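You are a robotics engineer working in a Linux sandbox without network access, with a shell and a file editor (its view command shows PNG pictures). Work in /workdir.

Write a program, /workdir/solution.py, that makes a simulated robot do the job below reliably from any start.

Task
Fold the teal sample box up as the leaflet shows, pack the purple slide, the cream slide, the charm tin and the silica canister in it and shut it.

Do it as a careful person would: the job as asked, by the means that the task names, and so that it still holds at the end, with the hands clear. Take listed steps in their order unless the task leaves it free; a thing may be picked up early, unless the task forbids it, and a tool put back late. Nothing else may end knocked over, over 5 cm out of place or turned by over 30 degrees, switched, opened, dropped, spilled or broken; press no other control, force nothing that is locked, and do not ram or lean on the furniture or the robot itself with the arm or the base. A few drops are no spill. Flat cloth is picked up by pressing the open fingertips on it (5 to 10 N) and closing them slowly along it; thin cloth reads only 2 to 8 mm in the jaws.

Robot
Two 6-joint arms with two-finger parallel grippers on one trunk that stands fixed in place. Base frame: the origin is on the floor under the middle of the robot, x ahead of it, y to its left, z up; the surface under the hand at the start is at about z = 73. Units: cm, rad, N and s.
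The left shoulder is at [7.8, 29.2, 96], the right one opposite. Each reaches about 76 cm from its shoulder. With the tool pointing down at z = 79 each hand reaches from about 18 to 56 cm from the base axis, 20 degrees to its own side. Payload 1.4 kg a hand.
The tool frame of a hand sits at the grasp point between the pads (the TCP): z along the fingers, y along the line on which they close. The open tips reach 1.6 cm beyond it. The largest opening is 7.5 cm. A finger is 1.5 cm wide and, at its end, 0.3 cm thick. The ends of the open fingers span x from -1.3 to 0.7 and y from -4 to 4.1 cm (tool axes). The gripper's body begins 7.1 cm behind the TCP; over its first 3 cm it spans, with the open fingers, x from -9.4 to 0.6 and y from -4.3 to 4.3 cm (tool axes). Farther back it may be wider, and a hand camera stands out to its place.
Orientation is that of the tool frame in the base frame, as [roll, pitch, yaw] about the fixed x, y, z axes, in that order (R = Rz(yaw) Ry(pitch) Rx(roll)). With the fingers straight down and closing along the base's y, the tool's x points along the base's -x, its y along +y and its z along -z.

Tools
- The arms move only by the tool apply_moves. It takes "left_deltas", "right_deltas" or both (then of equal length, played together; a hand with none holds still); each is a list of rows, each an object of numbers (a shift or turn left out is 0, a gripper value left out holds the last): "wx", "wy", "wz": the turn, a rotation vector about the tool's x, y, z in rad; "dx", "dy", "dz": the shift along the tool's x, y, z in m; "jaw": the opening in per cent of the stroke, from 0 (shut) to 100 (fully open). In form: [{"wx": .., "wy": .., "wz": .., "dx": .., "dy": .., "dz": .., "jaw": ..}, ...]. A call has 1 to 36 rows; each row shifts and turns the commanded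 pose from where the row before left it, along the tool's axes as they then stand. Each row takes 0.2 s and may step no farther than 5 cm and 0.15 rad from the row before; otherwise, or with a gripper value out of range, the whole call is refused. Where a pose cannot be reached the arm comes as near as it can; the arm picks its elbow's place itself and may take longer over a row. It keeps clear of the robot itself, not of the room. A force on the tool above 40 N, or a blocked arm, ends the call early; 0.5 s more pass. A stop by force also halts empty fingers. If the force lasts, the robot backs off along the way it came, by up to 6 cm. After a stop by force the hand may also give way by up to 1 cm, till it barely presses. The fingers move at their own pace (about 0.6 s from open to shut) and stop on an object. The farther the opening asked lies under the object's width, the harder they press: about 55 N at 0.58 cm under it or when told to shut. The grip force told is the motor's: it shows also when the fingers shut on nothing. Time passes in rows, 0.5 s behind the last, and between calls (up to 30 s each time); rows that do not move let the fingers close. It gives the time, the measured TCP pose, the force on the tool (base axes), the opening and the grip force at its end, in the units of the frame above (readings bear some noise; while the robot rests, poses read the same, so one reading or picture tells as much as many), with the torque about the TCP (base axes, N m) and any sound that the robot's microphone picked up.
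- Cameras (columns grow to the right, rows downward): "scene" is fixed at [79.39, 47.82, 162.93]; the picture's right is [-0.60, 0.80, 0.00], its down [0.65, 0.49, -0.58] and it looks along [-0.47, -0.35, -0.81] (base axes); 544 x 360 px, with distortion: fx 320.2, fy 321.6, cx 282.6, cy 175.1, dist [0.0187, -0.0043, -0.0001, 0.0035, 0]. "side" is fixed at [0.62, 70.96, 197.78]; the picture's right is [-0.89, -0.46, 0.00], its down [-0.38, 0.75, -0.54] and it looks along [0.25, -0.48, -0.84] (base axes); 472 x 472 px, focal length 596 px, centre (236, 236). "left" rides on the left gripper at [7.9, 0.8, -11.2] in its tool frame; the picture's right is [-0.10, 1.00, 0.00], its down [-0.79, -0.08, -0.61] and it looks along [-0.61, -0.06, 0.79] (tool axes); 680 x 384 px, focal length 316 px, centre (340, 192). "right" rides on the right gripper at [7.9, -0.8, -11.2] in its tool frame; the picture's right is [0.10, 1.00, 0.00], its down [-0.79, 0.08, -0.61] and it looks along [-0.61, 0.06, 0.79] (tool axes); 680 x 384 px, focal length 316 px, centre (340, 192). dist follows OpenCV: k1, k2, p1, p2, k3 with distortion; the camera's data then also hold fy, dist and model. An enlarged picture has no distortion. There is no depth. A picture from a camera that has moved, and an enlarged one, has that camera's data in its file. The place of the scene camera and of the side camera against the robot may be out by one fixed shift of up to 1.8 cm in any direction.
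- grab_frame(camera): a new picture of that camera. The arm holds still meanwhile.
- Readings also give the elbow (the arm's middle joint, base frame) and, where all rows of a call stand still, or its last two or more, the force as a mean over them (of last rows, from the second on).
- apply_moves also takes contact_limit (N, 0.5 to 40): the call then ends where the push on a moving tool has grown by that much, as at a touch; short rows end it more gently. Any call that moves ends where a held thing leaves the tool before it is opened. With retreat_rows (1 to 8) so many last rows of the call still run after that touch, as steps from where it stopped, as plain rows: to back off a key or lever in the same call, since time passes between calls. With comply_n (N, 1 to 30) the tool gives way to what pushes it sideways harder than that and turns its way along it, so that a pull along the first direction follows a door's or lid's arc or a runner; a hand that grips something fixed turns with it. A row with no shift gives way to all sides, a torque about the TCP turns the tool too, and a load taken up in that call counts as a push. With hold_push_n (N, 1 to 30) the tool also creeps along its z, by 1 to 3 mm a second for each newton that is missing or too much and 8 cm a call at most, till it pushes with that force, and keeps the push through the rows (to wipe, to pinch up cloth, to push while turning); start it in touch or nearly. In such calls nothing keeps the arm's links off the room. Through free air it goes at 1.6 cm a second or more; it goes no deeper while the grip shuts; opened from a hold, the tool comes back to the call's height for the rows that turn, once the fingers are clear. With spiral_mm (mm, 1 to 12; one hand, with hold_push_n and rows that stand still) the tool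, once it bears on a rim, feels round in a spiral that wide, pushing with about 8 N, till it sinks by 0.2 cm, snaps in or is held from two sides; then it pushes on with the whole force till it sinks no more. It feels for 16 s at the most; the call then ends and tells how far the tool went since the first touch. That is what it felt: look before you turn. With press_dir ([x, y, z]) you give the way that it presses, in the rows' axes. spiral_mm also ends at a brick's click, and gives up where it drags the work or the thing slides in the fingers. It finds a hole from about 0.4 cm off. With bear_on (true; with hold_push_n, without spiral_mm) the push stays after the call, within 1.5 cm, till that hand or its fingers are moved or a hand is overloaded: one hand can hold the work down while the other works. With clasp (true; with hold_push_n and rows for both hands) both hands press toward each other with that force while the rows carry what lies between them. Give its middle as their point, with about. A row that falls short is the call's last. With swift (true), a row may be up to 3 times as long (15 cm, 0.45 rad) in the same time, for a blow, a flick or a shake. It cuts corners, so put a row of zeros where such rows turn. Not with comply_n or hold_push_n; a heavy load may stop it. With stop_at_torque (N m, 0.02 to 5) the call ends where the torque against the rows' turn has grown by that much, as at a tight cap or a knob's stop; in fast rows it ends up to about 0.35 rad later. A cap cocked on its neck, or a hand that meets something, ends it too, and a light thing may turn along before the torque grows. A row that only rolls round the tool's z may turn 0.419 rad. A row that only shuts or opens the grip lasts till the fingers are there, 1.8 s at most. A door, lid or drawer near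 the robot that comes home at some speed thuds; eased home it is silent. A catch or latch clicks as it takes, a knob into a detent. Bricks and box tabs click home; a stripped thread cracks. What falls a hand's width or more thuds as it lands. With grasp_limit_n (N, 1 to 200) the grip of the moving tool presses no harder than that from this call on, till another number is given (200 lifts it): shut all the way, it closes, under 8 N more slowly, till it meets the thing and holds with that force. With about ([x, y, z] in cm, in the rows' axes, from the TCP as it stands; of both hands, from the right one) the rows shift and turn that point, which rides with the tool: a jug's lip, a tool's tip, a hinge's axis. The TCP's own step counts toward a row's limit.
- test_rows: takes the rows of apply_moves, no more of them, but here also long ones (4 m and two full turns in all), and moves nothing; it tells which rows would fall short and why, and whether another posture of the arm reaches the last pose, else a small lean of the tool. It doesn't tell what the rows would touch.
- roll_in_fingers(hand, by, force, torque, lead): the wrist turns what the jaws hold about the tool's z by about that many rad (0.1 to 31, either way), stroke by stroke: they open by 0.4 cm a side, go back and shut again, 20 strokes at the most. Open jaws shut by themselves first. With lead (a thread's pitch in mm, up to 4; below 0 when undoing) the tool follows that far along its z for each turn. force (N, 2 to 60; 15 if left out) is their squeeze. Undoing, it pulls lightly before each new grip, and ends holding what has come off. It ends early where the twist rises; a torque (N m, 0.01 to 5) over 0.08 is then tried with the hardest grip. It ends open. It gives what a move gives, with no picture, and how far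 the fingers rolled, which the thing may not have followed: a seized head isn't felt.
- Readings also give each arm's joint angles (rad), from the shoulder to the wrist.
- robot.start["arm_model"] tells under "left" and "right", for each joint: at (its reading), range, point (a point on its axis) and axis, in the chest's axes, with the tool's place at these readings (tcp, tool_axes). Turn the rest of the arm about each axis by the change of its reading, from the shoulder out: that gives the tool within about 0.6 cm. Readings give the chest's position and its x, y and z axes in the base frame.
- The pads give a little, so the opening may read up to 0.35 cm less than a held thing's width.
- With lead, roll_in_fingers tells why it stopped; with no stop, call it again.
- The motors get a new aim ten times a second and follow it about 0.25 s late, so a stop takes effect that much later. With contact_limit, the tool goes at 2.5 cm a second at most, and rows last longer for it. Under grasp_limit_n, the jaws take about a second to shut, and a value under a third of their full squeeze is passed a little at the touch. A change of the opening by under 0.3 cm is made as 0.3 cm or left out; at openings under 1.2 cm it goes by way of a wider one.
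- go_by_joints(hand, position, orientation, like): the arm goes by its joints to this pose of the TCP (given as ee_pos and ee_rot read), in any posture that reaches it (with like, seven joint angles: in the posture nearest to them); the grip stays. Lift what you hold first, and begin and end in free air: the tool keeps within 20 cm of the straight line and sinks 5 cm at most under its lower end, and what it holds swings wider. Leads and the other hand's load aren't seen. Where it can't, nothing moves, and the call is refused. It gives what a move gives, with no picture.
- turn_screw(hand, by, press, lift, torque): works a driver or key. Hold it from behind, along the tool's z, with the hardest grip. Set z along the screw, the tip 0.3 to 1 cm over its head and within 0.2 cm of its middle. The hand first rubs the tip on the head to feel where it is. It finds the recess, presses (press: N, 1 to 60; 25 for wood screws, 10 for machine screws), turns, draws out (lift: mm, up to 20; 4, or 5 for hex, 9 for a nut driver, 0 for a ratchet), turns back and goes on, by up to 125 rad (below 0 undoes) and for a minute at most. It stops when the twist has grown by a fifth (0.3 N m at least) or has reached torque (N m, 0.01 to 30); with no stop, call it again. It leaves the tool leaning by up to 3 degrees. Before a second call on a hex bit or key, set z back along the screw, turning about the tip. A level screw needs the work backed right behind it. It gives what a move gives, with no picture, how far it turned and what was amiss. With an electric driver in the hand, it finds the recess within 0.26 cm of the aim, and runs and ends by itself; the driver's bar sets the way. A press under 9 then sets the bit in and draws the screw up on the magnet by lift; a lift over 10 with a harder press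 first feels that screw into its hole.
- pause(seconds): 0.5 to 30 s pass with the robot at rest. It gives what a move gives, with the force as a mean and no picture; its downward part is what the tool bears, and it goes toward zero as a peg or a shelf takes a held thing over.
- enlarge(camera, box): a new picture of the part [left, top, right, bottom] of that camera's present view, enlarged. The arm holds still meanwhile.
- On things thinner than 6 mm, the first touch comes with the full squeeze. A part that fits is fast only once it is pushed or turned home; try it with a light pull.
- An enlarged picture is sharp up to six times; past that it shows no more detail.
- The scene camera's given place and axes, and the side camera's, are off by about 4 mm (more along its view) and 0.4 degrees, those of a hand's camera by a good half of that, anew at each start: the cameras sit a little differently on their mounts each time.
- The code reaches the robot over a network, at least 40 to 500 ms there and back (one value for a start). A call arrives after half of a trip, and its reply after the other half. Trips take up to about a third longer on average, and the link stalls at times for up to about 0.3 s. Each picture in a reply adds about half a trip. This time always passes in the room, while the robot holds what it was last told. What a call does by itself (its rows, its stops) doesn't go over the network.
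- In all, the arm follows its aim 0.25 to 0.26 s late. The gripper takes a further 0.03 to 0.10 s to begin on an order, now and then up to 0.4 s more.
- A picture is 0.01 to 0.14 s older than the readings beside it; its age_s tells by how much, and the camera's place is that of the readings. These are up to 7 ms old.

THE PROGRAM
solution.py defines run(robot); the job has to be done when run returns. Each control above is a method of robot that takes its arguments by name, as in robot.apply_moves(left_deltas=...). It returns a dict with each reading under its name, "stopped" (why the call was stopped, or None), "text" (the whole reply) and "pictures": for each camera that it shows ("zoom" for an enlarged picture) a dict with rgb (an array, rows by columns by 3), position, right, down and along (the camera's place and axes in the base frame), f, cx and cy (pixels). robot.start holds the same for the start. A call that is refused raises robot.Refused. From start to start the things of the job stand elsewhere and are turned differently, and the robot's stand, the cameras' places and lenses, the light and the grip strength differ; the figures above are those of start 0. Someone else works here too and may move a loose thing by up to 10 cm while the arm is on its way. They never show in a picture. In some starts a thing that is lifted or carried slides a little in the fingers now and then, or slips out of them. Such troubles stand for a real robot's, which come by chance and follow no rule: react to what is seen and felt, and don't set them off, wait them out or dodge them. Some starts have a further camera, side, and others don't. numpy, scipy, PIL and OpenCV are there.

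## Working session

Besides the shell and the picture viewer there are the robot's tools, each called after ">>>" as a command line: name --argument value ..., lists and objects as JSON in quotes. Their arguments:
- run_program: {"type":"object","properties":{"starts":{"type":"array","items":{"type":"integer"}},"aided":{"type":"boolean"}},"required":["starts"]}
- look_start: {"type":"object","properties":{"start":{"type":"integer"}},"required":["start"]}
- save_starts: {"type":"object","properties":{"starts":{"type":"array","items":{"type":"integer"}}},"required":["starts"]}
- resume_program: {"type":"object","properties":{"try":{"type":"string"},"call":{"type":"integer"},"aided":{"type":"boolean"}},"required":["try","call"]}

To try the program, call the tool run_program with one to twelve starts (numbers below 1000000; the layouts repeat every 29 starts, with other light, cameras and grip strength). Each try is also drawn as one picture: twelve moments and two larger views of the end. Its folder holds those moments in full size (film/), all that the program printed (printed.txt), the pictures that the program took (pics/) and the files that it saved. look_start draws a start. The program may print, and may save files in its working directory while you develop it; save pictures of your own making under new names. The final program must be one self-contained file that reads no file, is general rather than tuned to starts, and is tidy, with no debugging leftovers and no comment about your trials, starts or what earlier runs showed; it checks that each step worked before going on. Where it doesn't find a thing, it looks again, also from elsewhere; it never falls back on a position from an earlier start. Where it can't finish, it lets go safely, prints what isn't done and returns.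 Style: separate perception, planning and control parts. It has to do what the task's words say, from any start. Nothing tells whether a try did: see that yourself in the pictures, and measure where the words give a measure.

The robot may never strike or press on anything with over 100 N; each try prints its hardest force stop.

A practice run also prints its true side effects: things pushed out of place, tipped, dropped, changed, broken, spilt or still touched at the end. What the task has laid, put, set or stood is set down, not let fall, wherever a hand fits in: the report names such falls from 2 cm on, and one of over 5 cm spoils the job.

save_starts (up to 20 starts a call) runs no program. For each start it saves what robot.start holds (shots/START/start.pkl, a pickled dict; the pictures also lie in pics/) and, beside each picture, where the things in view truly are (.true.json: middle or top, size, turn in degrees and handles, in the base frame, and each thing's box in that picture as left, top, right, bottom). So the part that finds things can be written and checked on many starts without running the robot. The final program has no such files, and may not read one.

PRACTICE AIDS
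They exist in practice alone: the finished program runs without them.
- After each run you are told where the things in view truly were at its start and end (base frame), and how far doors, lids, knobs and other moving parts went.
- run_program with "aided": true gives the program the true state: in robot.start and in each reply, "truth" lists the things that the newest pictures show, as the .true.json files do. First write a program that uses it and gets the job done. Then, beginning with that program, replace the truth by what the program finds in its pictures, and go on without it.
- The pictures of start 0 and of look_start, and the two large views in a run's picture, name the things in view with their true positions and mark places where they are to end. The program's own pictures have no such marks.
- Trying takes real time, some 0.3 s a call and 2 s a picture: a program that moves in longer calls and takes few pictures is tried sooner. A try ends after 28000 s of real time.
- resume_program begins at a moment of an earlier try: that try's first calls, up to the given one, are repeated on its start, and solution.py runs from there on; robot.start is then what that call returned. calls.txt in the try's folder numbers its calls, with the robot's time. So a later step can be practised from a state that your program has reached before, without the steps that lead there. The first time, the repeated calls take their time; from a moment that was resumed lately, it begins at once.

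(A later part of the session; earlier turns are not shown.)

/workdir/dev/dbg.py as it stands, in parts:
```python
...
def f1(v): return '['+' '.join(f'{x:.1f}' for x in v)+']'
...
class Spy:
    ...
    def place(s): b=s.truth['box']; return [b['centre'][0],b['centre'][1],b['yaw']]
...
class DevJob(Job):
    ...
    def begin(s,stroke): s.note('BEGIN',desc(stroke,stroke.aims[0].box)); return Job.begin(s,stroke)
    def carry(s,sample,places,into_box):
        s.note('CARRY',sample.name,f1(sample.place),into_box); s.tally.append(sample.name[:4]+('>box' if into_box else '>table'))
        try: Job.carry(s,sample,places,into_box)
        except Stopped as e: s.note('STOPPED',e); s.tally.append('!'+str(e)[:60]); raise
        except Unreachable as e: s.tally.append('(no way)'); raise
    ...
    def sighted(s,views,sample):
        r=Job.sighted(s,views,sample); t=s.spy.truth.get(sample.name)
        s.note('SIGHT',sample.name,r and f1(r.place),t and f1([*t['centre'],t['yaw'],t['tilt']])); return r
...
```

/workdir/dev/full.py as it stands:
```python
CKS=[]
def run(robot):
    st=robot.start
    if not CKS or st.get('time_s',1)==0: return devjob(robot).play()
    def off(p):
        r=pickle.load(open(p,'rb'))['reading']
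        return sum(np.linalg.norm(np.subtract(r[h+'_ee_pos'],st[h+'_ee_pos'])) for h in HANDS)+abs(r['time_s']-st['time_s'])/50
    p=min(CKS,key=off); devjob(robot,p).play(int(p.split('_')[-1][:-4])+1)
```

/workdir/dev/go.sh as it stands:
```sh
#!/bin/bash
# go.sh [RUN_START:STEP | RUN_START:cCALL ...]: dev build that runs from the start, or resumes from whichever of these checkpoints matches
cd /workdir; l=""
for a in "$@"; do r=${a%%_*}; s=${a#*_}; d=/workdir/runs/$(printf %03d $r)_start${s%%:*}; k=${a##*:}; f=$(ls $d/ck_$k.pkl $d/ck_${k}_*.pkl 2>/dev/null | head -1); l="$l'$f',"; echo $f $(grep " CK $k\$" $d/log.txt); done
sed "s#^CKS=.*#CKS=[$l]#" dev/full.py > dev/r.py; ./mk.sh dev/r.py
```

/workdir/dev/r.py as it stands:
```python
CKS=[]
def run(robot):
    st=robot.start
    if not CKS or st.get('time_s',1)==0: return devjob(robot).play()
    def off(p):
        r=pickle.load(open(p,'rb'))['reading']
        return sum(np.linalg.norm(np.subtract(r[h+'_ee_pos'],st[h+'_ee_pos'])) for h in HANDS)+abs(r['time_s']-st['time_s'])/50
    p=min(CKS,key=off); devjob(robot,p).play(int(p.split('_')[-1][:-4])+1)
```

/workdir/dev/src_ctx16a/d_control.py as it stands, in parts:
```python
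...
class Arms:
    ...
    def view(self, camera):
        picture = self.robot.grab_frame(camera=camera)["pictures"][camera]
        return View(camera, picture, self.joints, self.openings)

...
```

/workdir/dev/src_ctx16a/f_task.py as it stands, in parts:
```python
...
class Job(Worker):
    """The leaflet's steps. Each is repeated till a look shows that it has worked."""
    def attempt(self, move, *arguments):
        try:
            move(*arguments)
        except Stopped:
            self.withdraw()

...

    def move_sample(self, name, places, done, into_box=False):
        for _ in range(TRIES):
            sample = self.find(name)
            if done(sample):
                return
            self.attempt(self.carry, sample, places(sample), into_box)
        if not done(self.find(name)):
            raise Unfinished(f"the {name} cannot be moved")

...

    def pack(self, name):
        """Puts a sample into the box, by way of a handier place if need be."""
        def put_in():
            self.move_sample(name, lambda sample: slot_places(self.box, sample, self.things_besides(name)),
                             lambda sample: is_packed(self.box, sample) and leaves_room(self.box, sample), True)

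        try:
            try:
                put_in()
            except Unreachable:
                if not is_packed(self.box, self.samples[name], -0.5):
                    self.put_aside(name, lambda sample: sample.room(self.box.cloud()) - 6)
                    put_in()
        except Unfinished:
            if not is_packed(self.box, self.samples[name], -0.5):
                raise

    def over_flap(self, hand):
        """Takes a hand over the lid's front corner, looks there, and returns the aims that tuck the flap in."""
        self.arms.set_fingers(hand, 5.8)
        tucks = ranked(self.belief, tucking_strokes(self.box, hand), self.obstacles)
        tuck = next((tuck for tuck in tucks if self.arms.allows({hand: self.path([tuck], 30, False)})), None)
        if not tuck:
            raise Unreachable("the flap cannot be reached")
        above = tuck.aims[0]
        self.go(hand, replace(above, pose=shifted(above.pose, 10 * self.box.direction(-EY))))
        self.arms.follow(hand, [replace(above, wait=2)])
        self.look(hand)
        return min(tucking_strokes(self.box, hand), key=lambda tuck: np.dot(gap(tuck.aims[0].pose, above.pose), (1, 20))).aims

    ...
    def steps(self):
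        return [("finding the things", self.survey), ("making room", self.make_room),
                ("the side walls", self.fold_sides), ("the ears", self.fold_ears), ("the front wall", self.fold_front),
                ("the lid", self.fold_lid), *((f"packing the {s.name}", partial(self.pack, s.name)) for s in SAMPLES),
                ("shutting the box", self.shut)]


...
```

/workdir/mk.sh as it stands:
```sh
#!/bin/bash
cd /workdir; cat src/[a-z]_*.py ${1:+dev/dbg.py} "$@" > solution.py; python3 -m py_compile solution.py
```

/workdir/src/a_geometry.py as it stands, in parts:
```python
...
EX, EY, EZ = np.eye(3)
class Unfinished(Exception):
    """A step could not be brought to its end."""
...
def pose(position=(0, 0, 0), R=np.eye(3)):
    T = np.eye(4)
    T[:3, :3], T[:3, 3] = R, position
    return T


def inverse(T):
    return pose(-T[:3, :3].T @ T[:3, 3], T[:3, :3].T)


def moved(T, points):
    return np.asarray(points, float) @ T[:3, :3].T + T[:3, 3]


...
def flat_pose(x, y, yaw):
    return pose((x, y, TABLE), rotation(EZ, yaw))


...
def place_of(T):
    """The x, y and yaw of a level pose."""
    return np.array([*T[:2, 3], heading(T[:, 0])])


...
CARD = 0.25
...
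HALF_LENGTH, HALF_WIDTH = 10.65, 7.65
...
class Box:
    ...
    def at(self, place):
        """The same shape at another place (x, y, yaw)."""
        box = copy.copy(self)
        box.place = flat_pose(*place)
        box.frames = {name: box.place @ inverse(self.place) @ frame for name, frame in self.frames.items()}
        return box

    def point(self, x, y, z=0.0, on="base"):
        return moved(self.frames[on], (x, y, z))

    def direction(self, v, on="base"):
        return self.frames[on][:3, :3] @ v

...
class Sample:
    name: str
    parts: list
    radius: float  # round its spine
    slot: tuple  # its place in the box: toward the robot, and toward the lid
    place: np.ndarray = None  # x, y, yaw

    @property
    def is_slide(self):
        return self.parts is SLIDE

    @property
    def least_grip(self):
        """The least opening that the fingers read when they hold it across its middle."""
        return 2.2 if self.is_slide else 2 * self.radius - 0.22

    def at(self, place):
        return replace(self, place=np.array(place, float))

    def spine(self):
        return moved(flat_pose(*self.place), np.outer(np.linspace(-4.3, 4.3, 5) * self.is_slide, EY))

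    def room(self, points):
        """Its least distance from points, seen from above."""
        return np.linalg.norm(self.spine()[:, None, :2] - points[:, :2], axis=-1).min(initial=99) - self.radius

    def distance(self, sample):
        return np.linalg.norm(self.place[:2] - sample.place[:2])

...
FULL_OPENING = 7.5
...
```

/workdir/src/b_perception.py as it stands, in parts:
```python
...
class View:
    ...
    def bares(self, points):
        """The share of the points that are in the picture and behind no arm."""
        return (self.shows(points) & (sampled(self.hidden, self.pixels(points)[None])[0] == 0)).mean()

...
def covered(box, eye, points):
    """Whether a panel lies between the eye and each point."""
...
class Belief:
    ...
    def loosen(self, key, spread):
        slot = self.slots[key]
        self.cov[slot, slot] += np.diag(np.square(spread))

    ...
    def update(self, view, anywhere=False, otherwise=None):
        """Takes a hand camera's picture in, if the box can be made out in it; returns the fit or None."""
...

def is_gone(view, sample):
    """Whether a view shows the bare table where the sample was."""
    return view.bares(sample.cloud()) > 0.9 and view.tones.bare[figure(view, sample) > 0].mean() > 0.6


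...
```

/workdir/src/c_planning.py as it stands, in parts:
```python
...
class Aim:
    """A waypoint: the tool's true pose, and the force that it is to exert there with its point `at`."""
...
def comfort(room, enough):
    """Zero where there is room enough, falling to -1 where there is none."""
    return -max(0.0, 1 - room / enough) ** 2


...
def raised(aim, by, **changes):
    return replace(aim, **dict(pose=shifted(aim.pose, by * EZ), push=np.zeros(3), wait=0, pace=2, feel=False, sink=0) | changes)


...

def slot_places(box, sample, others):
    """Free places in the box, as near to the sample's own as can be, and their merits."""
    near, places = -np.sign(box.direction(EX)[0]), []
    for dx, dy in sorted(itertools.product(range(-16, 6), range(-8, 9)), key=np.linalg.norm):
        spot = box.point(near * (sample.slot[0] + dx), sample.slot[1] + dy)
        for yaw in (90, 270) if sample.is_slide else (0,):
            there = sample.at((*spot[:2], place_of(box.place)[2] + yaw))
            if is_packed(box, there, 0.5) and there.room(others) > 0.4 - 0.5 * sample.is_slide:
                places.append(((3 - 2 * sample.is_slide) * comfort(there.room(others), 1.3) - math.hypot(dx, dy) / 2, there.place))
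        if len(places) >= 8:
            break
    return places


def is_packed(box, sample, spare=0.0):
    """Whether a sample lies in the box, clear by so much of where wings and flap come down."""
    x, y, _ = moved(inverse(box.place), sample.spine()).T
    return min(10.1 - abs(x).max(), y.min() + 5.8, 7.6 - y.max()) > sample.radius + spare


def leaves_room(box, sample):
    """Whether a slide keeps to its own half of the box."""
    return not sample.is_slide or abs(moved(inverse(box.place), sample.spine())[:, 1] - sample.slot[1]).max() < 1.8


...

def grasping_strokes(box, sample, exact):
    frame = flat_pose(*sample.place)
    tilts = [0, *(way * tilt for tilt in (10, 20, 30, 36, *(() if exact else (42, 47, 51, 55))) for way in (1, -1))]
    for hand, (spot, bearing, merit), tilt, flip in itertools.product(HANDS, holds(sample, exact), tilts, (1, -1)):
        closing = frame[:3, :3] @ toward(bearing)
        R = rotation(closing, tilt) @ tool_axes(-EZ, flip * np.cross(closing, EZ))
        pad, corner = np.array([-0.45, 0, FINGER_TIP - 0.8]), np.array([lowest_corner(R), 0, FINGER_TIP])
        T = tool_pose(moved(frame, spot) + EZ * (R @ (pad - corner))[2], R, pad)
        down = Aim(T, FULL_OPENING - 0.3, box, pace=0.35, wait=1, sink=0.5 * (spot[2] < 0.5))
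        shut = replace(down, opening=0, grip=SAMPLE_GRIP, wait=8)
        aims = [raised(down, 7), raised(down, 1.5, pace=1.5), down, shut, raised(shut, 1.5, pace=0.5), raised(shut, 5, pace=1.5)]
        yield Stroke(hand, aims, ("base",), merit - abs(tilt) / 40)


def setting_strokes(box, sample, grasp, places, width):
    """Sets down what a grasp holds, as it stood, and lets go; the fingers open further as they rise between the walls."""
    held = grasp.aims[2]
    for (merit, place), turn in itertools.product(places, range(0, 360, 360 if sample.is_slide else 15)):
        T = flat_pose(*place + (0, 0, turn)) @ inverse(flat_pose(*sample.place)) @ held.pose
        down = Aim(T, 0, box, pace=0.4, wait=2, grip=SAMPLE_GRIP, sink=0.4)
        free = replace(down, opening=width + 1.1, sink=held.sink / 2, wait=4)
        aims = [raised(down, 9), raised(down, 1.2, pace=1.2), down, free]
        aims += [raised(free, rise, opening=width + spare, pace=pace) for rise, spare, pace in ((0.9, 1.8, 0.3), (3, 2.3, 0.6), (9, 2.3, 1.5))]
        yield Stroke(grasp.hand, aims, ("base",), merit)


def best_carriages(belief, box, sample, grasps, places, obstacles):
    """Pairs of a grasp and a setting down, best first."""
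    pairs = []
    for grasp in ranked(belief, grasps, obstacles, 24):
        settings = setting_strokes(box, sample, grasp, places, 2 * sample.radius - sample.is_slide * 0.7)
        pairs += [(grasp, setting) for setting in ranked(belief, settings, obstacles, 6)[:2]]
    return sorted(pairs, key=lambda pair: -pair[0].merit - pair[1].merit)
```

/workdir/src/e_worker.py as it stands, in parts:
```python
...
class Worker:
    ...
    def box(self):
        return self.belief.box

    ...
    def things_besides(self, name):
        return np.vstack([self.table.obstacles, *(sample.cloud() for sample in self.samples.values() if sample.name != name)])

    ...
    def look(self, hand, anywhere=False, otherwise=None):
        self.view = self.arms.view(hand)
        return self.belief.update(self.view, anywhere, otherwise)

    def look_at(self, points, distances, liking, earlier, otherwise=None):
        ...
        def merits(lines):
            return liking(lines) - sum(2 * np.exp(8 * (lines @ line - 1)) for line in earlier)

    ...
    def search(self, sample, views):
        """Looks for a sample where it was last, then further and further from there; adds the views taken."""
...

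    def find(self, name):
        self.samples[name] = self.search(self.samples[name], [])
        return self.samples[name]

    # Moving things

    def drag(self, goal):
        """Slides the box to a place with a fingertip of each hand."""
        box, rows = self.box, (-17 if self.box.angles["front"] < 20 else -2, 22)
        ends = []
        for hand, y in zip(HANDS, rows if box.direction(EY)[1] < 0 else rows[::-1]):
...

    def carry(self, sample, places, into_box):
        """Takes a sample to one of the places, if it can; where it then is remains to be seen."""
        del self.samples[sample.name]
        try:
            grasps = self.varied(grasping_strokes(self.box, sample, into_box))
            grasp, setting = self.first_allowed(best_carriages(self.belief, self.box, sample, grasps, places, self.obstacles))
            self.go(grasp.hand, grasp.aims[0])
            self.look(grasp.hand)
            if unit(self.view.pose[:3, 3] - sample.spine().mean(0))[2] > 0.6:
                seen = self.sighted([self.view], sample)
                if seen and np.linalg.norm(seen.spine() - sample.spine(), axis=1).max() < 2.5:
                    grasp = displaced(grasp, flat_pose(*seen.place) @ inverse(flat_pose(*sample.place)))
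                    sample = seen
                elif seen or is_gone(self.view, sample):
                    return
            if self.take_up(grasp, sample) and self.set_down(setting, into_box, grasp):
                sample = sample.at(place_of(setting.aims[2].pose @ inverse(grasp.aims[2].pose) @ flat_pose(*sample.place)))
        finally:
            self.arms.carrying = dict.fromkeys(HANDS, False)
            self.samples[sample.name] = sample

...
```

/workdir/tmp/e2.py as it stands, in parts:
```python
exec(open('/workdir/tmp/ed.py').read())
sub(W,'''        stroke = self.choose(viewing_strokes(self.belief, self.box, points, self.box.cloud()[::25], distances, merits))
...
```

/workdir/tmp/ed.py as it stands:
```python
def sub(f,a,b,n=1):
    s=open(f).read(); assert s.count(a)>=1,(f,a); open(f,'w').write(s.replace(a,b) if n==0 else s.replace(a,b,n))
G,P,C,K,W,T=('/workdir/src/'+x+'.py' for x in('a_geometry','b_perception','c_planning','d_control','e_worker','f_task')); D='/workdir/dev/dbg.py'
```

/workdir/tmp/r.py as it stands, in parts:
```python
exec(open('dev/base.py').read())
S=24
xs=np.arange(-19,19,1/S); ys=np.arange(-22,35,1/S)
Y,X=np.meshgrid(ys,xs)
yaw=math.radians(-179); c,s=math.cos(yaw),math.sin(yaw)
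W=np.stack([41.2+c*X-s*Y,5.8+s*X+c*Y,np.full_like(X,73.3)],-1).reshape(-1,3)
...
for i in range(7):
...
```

```bash
cd /workdir && cp -r src dev/src_ctx17a && cat > tmp/e1.py <<'EOF'
exec(open('/workdir/tmp/ed.py').read())
sub(G,'''    @property
    def least_grip(self):''','''    @property
    def width(self):
        """Where it is held."""
        return 4.1 if self.is_slide else 2 * self.radius

    @property
    def least_grip(self):''')
sub(G,"return 2.2 if self.is_slide else 2 * self.radius - 0.22","return 2.2 if self.is_slide else self.width - 0.22")
sub(G,'''    def spine(self):''','''    def after(self, motion):
        return self.at(place_of(motion @ flat_pose(*self.place)))

    def spine(self):''')
s=open(C).read()
a=s.index('def slot_places('); b=s.index('def is_packed(')
s=s[:a]+'''def slot_places(box, sample, others):
    """Free places in the box, as near to the sample's own as can be, and their merits."""
    near, places = -np.sign(box.direction(EX)[0]), []
    options = ((0, 0.7, 2), np.arange(-1, 1.1, 0.5), (90, 270)) if sample.is_slide else (range(-16, 2), range(-8, 9), (0,))
    for dx, dy, yaw in itertools.product(*options):
        spot = box.point(near * (sample.slot[0] + dx), sample.slot[1] + dy)
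        there = sample.at((*spot[:2], place_of(box.place)[2] + yaw))
        if is_packed(box, there, 0.5) and (room := there.room(others) + 0.7 * sample.is_slide) > 0.4:
            places.append((3 * comfort(room, 1.3) - math.hypot(dx, 1.5 * dy) / 2, there.place))
    return sorted(places, key=lambda item: -item[0])[:16 if sample.is_slide else 8]


def lies_in(box, sample):
    return (abs(moved(inverse(box.place), sample.spine()[2])[:2]) < (HALF_LENGTH, HALF_WIDTH)).all()


'''+s[b:]
open(C,'w').write(s)
sub(C,"sample.slot[1]).max() < 1.8","sample.slot[1]).max() < 1.6")
sub(C,'''def grasping_strokes(box, sample, exact):
    frame = flat_pose(*sample.place)
    tilts = [0, *(way * tilt for tilt in (10, 20, 30, 36, *(() if exact else (42, 47, 51, 55))) for way in (1, -1))]
''','''def grasping_strokes(box, sample, exact, most_tilt):
    frame = flat_pose(*sample.place)
    opening = sample.width + 1.5 if lies_in(box, sample) else FULL_OPENING - 0.3
    tilts = [0, *(way * tilt for tilt in (10, 20, 30, 36, 42, 47, 51, 55) if tilt <= most_tilt for way in (1, -1))]
''')
sub(C,"down = Aim(T, FULL_OPENING - 0.3, box, pace=0.35","down = Aim(T, opening, box, pace=0.35")
sub(C,"def setting_strokes(box, sample, grasp, places, width):","def setting_strokes(box, sample, grasp, places):")
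sub(C,"opening=width + 1.1,","opening=sample.width + 1.1,")
sub(C,'''        aims += [raised(free, rise, opening=width + spare, pace=pace) for rise, spare, pace in ((0.9, 1.8, 0.3), (3, 2.3, 0.6), (9, 2.3, 1.5))]''',
'''        aims += [raised(free, rise, opening=sample.width + spare, pace=pace)
                 for rise, spare, pace in ((0.9, 1.8, 0.3), (3, 2.3, 0.6), (9, 2.3, 1.5))]''')
sub(C,'''        settings = setting_strokes(box, sample, grasp, places, 2 * sample.radius - sample.is_slide * 0.7)
''','''        settings = setting_strokes(box, sample, grasp, places)
''')
sub(W,'''        self.view = self.arms.view(hand)
        return self.belief.update(self.view, anywhere, otherwise)
''','''        """Takes a picture and learns from it; what lies in the box goes where the box has gone."""
        self.view, before = self.arms.view(hand), self.box
        fit = self.belief.update(self.view, anywhere, otherwise)
        for sample in self.samples.values():
            if lies_in(before, sample):
                self.samples[sample.name] = sample.after(self.box.place @ inverse(before.place))
        return fit
''')
sub(W,'''    def find(self, name):
        self.samples[name] = self.search(self.samples[name], [])
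        return self.samples[name]
''','''    def find(self, name):
        """Finds a sample again, and with it those in the box that the same view bares."""
        self.samples[name] = self.search(self.samples[name], [])
        for sample in self.samples.values():
            if sample.name != name and lies_in(self.box, sample) and is_in_sight(self.view, self.box, sample):
                seen = self.sighted([self.view], sample)
                if seen and seen.distance(sample) < 3:
                    self.samples[sample.name] = seen
        return self.samples[name]
''')
sub(P,'''def is_gone(view, sample):''','''def is_in_sight(view, box, sample):
    cloud = sample.cloud()
    return view.bares(cloud) > 0.95 and covered(box, view.pose[:3, 3], cloud + CARD * 2 * EZ).mean() < 0.05


def is_gone(view, sample):''')
sub(W,"def carry(self, sample, places, into_box):","def carry(self, sample, places, into_box, most_tilt):")
sub(W,"grasping_strokes(self.box, sample, into_box))","grasping_strokes(self.box, sample, into_box, most_tilt))")
sub(W,'''                sample = sample.at(place_of(setting.aims[2].pose @ inverse(grasp.aims[2].pose) @ flat_pose(*sample.place)))
        finally:
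''','''                sample = sample.after(setting.aims[2].pose @ inverse(grasp.aims[2].pose))
        finally:
            self.belief.loosen("place", (1, 1, 3))
''')
sub(T,'''    def move_sample(self, name, places, done, into_box=False):''','''    def move_sample(self, name, places, done, into_box=False, most_tilt=55):''')
sub(T,"self.attempt(self.carry, sample, places(sample), into_box)","self.attempt(self.carry, sample, places(sample), into_box, most_tilt)")
s=open(T).read()
a=s.index('    def pack(self, name):'); b=s.index('    def over_flap(')
s=s[:a]+'''    def pack(self, name, again=False):
        """Puts a sample into the box. If the hand would have to lean far for that, it goes by way of a handier place."""
        def lies_well(sample):
            return is_packed(self.box, sample, -0.2 * again) and (again or leaves_room(self.box, sample))

        def put_in(most_tilt):
            self.move_sample(name, lambda sample: slot_places(self.box, sample, self.things_besides(name)), lies_well, True, most_tilt)

        upright, leaning_far = partial(put_in, 30 if self.samples[name].is_slide else 20), partial(put_in, 47)
        aside = partial(self.put_aside, name, lambda sample: sample.room(self.box.cloud()) - 6)
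        for move in (upright, aside, upright, leaning_far, aside, leaning_far):
            with contextlib.suppress(Unfinished):
                move()
            if is_packed(self.box, self.samples[name], -0.4):
                return
        raise Unfinished(f"the {name} cannot be packed")

    def check_packing(self):
        """Packs once more what later samples have pushed into the way of the lid."""
        for name in list(self.samples):
            self.pack(name, again=True)

'''+s[b:]
open(T,'w').write(s)
sub(T,'''                ("shutting the box", self.shut)]''','''                ("checking the packing", self.check_packing), ("shutting the box", self.shut)]''')
sub(D,"def carry(s,sample,places,into_box):","def carry(s,sample,places,into_box,most_tilt):")
sub(D,"try: Job.carry(s,sample,places,into_box)","try: Job.carry(s,sample,places,into_box,most_tilt)")
sub(D,"f1(sample.place),into_box);","f1(sample.place),into_box,most_tilt);")
EOF
python3 tmp/e1.py && dev/go.sh 124_210:5 124_152:5
```

```text
/workdir/runs/124_start210/ck_5.pkl 469 CK 5
/workdir/runs/124_start152/ck_5.pkl 505 CK 5
```

>>> resume_program --try "124_start210" --call 469 --aided true

```text
start 210: the program ran to its end; ended at 1933 s after 143 calls; force stops 0; side effects: none; picture: runs/125_start210/film.png
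truly, at the start (base frame, cm): teal sample box middle [51.7, 7.7, 73.1], turned 160.0 degrees; purple slide middle [67.0, 48.1, 75.2], turned -82.0 degrees; teal sample box inside top [51.6, 7.5, 73.3], turned 160.0 degrees; cream slide middle [45.1, 38.8, 75.2], turned 104.0 degrees; charm tin middle [68.0, -30.0, 74.1], turned -22.0 degrees; silica canister middle [55.0, -36.5, 74.5], turned -144.0 degrees; teal sample box right side middle [38.9, 12.2, 73.1], turned to 0.0 degrees (shut 90.0, open 0.0); teal sample box right front ear middle [42.3, 21.9, 73.1], turned to -0.0 degrees (shut 90.0, open 0.0); teal sample box right back ear middle [35.4, 2.6, 73.1], turned to 0.0 degrees (shut 90.0, open 0.0); teal sample box lid flap middle [41.5, -20.9, 73.1], turned to -0.0 degrees (shut 90.0, open 0.0); teal sample box right lid wing middle [32.9, -8.0, 73.1], turned to 0.0 degrees (shut 90.0, open 0.0); teal sample box front wall middle [55.2, 17.7, 73.1], turned to -0.0 degrees (shut 90.0, open 0.0); teal sample box back wall middle [48.1, -2.3, 73.1], turned to -0.0 degrees (shut 90.0, open 0.0); teal sample box wall top middle [56.3, 20.8, 73.1], turned to -0.0 degrees (shut 90.0, open 0.0); teal sample box inner wall middle [57.4, 23.8, 73.1], turned to -0.0 degrees (shut 90.0, open 0.0); teal sample box lid middle [44.7, -11.8, 73.1], turned to 0.0 degrees (shut 90.0, open 0.0)
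truly, at the end (base frame, cm): teal sample box middle [47.2, 7.8, 73.1], turned -180.0 degrees; purple slide middle [49.6, 9.6, 75.5], turned -91.0 degrees; teal sample box inside top [47.2, 7.6, 73.3], turned -180.0 degrees; cream slide middle [49.2, 3.4, 75.5], turned 90.0 degrees; charm tin middle [40.1, 9.9, 74.4], turned -117.0 degrees; teal sample box right front ear middle [39.5, 15.1, 76.1], turned to 89.6 degrees (shut 90.0, open 0.0); teal sample box wall top middle [47.2, 15.1, 79.1], turned to 83.0 degrees (shut 90.0, open 0.0); teal sample box front wall middle [47.2, 15.5, 76.1], turned to 89.6 degrees (shut 90.0, open 0.0); teal sample box inner wall middle [47.2, 14.8, 76.2], turned to 96.3 degrees (shut 90.0, open 0.0); teal sample box lid flap middle [47.2, 14.3, 75.9], turned to 85.2 degrees (shut 90.0, open 0.0); teal sample box right side middle [36.6, 7.8, 76.1], turned to 90.2 degrees (shut 90.0, open 0.0); teal sample box right lid wing middle [37.2, 7.3, 76.5], turned to 94.7 degrees (shut 90.0, open 0.0); teal sample box lid middle [47.2, 7.1, 78.7], turned to 94.6 degrees (shut 90.0, open 0.0); teal sample box left front ear middle [54.9, 15.1, 76.1], turned to 89.6 degrees (shut 90.0, open 0.0); teal sample box right back ear middle [39.5, 0.4, 76.1], turned to 89.5 degrees (shut 90.0, open 0.0); teal sample box left lid wing middle [57.2, 7.3, 76.5], turned to 95.6 degrees (shut 90.0, open 0.0)
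truly, parts that move: teal sample box right side turns from 90 (shut) to 0 (open) degrees: 0 at the start, 0 to 151.8 on the way, 90.2 at the end; teal sample box right front ear turns from 90 (shut) to 0 (open) degrees: -0 at the start, -44.5 to 172 on the way, 89.6 at the end; teal sample box right back ear turns from 90 (shut) to 0 (open) degrees: 0 at the start, -44.9 to 172 on the way, 89.5 at the end; teal sample box lid flap turns from 90 (shut) to 0 (open) degrees: -0 at the start, -0 to 104.4 on the way, 85.2 at the end; teal sample box right lid wing turns from 90 (shut) to 0 (open) degrees: 0 at the start, 0 to 172 on the way, 94.7 at the end; teal sample box front wall turns from 90 (shut) to 0 (open) degrees: -0 at the start, -0.2 to 90.6 on the way, 89.6 at the end; teal sample box back wall turns from 90 (shut) to 0 (open) degrees: -0 at the start, -0.2 to 90.5 on the way, 88 at the end; teal sample box wall top turns from 90 (shut) to 0 (open) degrees: -0 at the start, -0.1 to 95.8 on the way, 83 at the end
6 c485 purp>box
7 c500 crea>box
8 c539 char>box (no way) char>table char>box
9 c556 sili>box
11 c607 lid=85 lid=82
END [47.2 7.8 -180.0] front=90 top=83 inner=96 back=88? lid=95 flap=85 s+=90 s-=90? fe+=90 fe-=90 be+=90 be-=90? w+=95 w-=96? purp[-2.4 -1.8 2.5] crea[-2.0 4.4 2.5] char[7.1 -2.1 1.4] sili[7.3 2.7 1.8]
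```

>>> resume_program --try "124_start152" --call 505 --aided true

```text
start 152: the program ran to its end; ended at 1918 s after 146 calls; force stops 0; side effects: none; picture: runs/126_start152/film.png
truly, at the start (base frame, cm): teal sample box middle [51.7, 7.7, 73.1], turned 160.0 degrees; purple slide middle [67.0, 48.1, 75.2], turned -82.0 degrees; teal sample box inside top [51.6, 7.5, 73.3], turned 160.0 degrees; cream slide middle [45.1, 38.8, 75.2], turned 104.0 degrees; charm tin middle [68.0, -30.0, 74.1], turned -22.0 degrees; silica canister middle [55.0, -36.5, 74.5], turned -144.0 degrees; teal sample box right side middle [38.9, 12.2, 73.1], turned to 0.0 degrees (shut 90.0, open 0.0); teal sample box right front ear middle [42.3, 21.9, 73.1], turned to -0.0 degrees (shut 90.0, open 0.0); teal sample box right back ear middle [35.4, 2.6, 73.1], turned to 0.0 degrees (shut 90.0, open 0.0); teal sample box lid flap middle [41.5, -20.9, 73.1], turned to -0.0 degrees (shut 90.0, open 0.0); teal sample box right lid wing middle [32.9, -8.0, 73.1], turned to 0.0 degrees (shut 90.0, open 0.0); teal sample box front wall middle [55.2, 17.7, 73.1], turned to -0.0 degrees (shut 90.0, open 0.0); teal sample box back wall middle [48.1, -2.3, 73.1], turned to -0.0 degrees (shut 90.0, open 0.0); teal sample box wall top middle [56.3, 20.8, 73.1], turned to -0.0 degrees (shut 90.0, open 0.0); teal sample box inner wall middle [57.4, 23.8, 73.1], turned to -0.0 degrees (shut 90.0, open 0.0); teal sample box lid middle [44.7, -11.8, 73.1], turned to 0.0 degrees (shut 90.0, open 0.0)
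truly, at the end (base frame, cm): teal sample box middle [47.6, 6.5, 73.1], turned 178.0 degrees; purple slide middle [50.0, 8.6, 75.5], turned -95.0 degrees; teal sample box inside top [47.6, 6.3, 73.3], turned 178.0 degrees; cream slide middle [49.6, 2.2, 75.5], turned 85.0 degrees; charm tin middle [40.1, 8.9, 74.4], turned -113.0 degrees; teal sample box right front ear middle [40.1, 14.0, 76.1], turned to 89.6 degrees (shut 90.0, open 0.0); teal sample box wall top middle [47.8, 13.8, 79.1], turned to 82.0 degrees (shut 90.0, open 0.0); teal sample box front wall middle [47.8, 14.1, 76.1], turned to 89.6 degrees (shut 90.0, open 0.0); teal sample box inner wall middle [47.8, 13.4, 76.2], turned to 97.3 degrees (shut 90.0, open 0.0); teal sample box lid flap middle [47.8, 13.0, 75.9], turned to 85.2 degrees (shut 90.0, open 0.0); teal sample box right side middle [37.0, 6.8, 76.1], turned to 89.9 degrees (shut 90.0, open 0.0); teal sample box right lid wing middle [37.5, 6.3, 76.5], turned to 93.2 degrees (shut 90.0, open 0.0); teal sample box lid middle [47.6, 5.8, 78.7], turned to 94.6 degrees (shut 90.0, open 0.0); teal sample box left front ear middle [55.5, 13.6, 76.1], turned to 89.6 degrees (shut 90.0, open 0.0); teal sample box right back ear middle [39.7, -0.6, 76.1], turned to 89.5 degrees (shut 90.0, open 0.0); teal sample box back wall middle [47.4, -1.3, 76.1], turned to 88.0 degrees (shut 90.0, open 0.0)
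truly, parts that move: teal sample box right side turns from 90 (shut) to 0 (open) degrees: 0 at the start, 0 to 149.9 on the way, 89.9 at the end; teal sample box right front ear turns from 90 (shut) to 0 (open) degrees: -0 at the start, -38.8 to 172 on the way, 89.6 at the end; teal sample box right back ear turns from 90 (shut) to 0 (open) degrees: 0 at the start, -39.1 to 172 on the way, 89.5 at the end; teal sample box lid flap turns from 90 (shut) to 0 (open) degrees: -0 at the start, -0 to 98.1 on the way, 85.2 at the end; teal sample box right lid wing turns from 90 (shut) to 0 (open) degrees: 0 at the start, 0 to 172 on the way, 93.2 at the end; teal sample box front wall turns from 90 (shut) to 0 (open) degrees: -0 at the start, -0.2 to 90.7 on the way, 89.6 at the end; teal sample box back wall turns from 90 (shut) to 0 (open) degrees: -0 at the start, -0.2 to 90.5 on the way, 88 at the end; teal sample box wall top turns from 90 (shut) to 0 (open) degrees: -0 at the start, -0.1 to 84.2 on the way, 82 at the end
6 c521 purp>box
7 c536 crea>box
8 c576 char>box (no way) char>table char>box
9 c593 sili>box
11 c646 lid=86 lid=93
END [47.6 6.5 178.0] front=90 top=82 inner=97 back=88? lid=95 flap=85 s+=90 s-=90? fe+=90 fe-=90 be+=90 be-=90? w+=93 w-=95? purp[-2.3 -2.2 2.5] crea[-2.1 4.2 2.5] char[7.6 -2.1 1.4] sili[6.9 2.8 1.8]
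```

View /workdir/runs/125_start210/film.png

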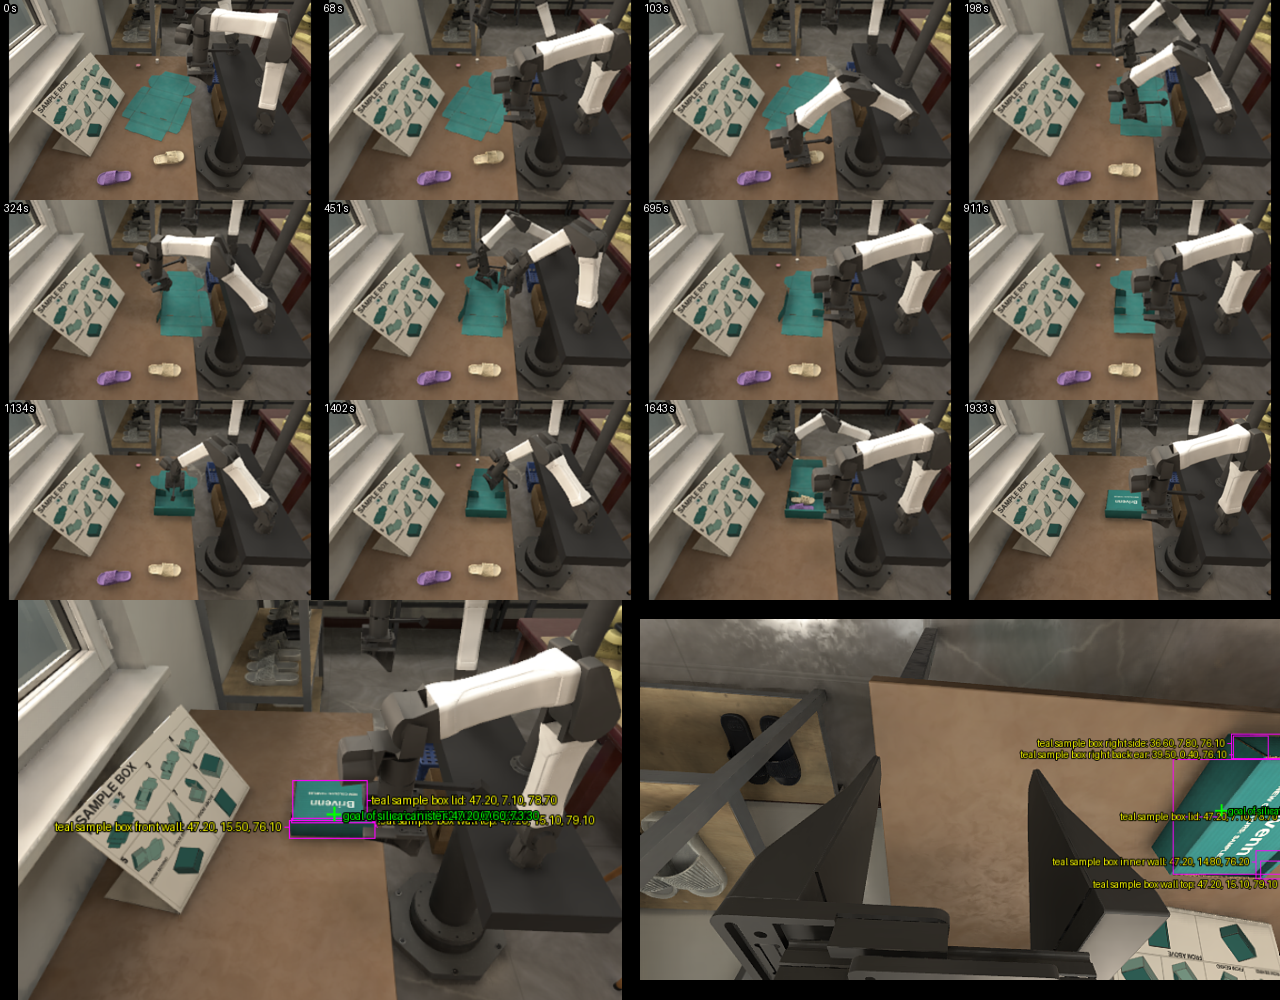

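```bash
cd /workdir && dev/go.sh
```

```text
(no output)
```

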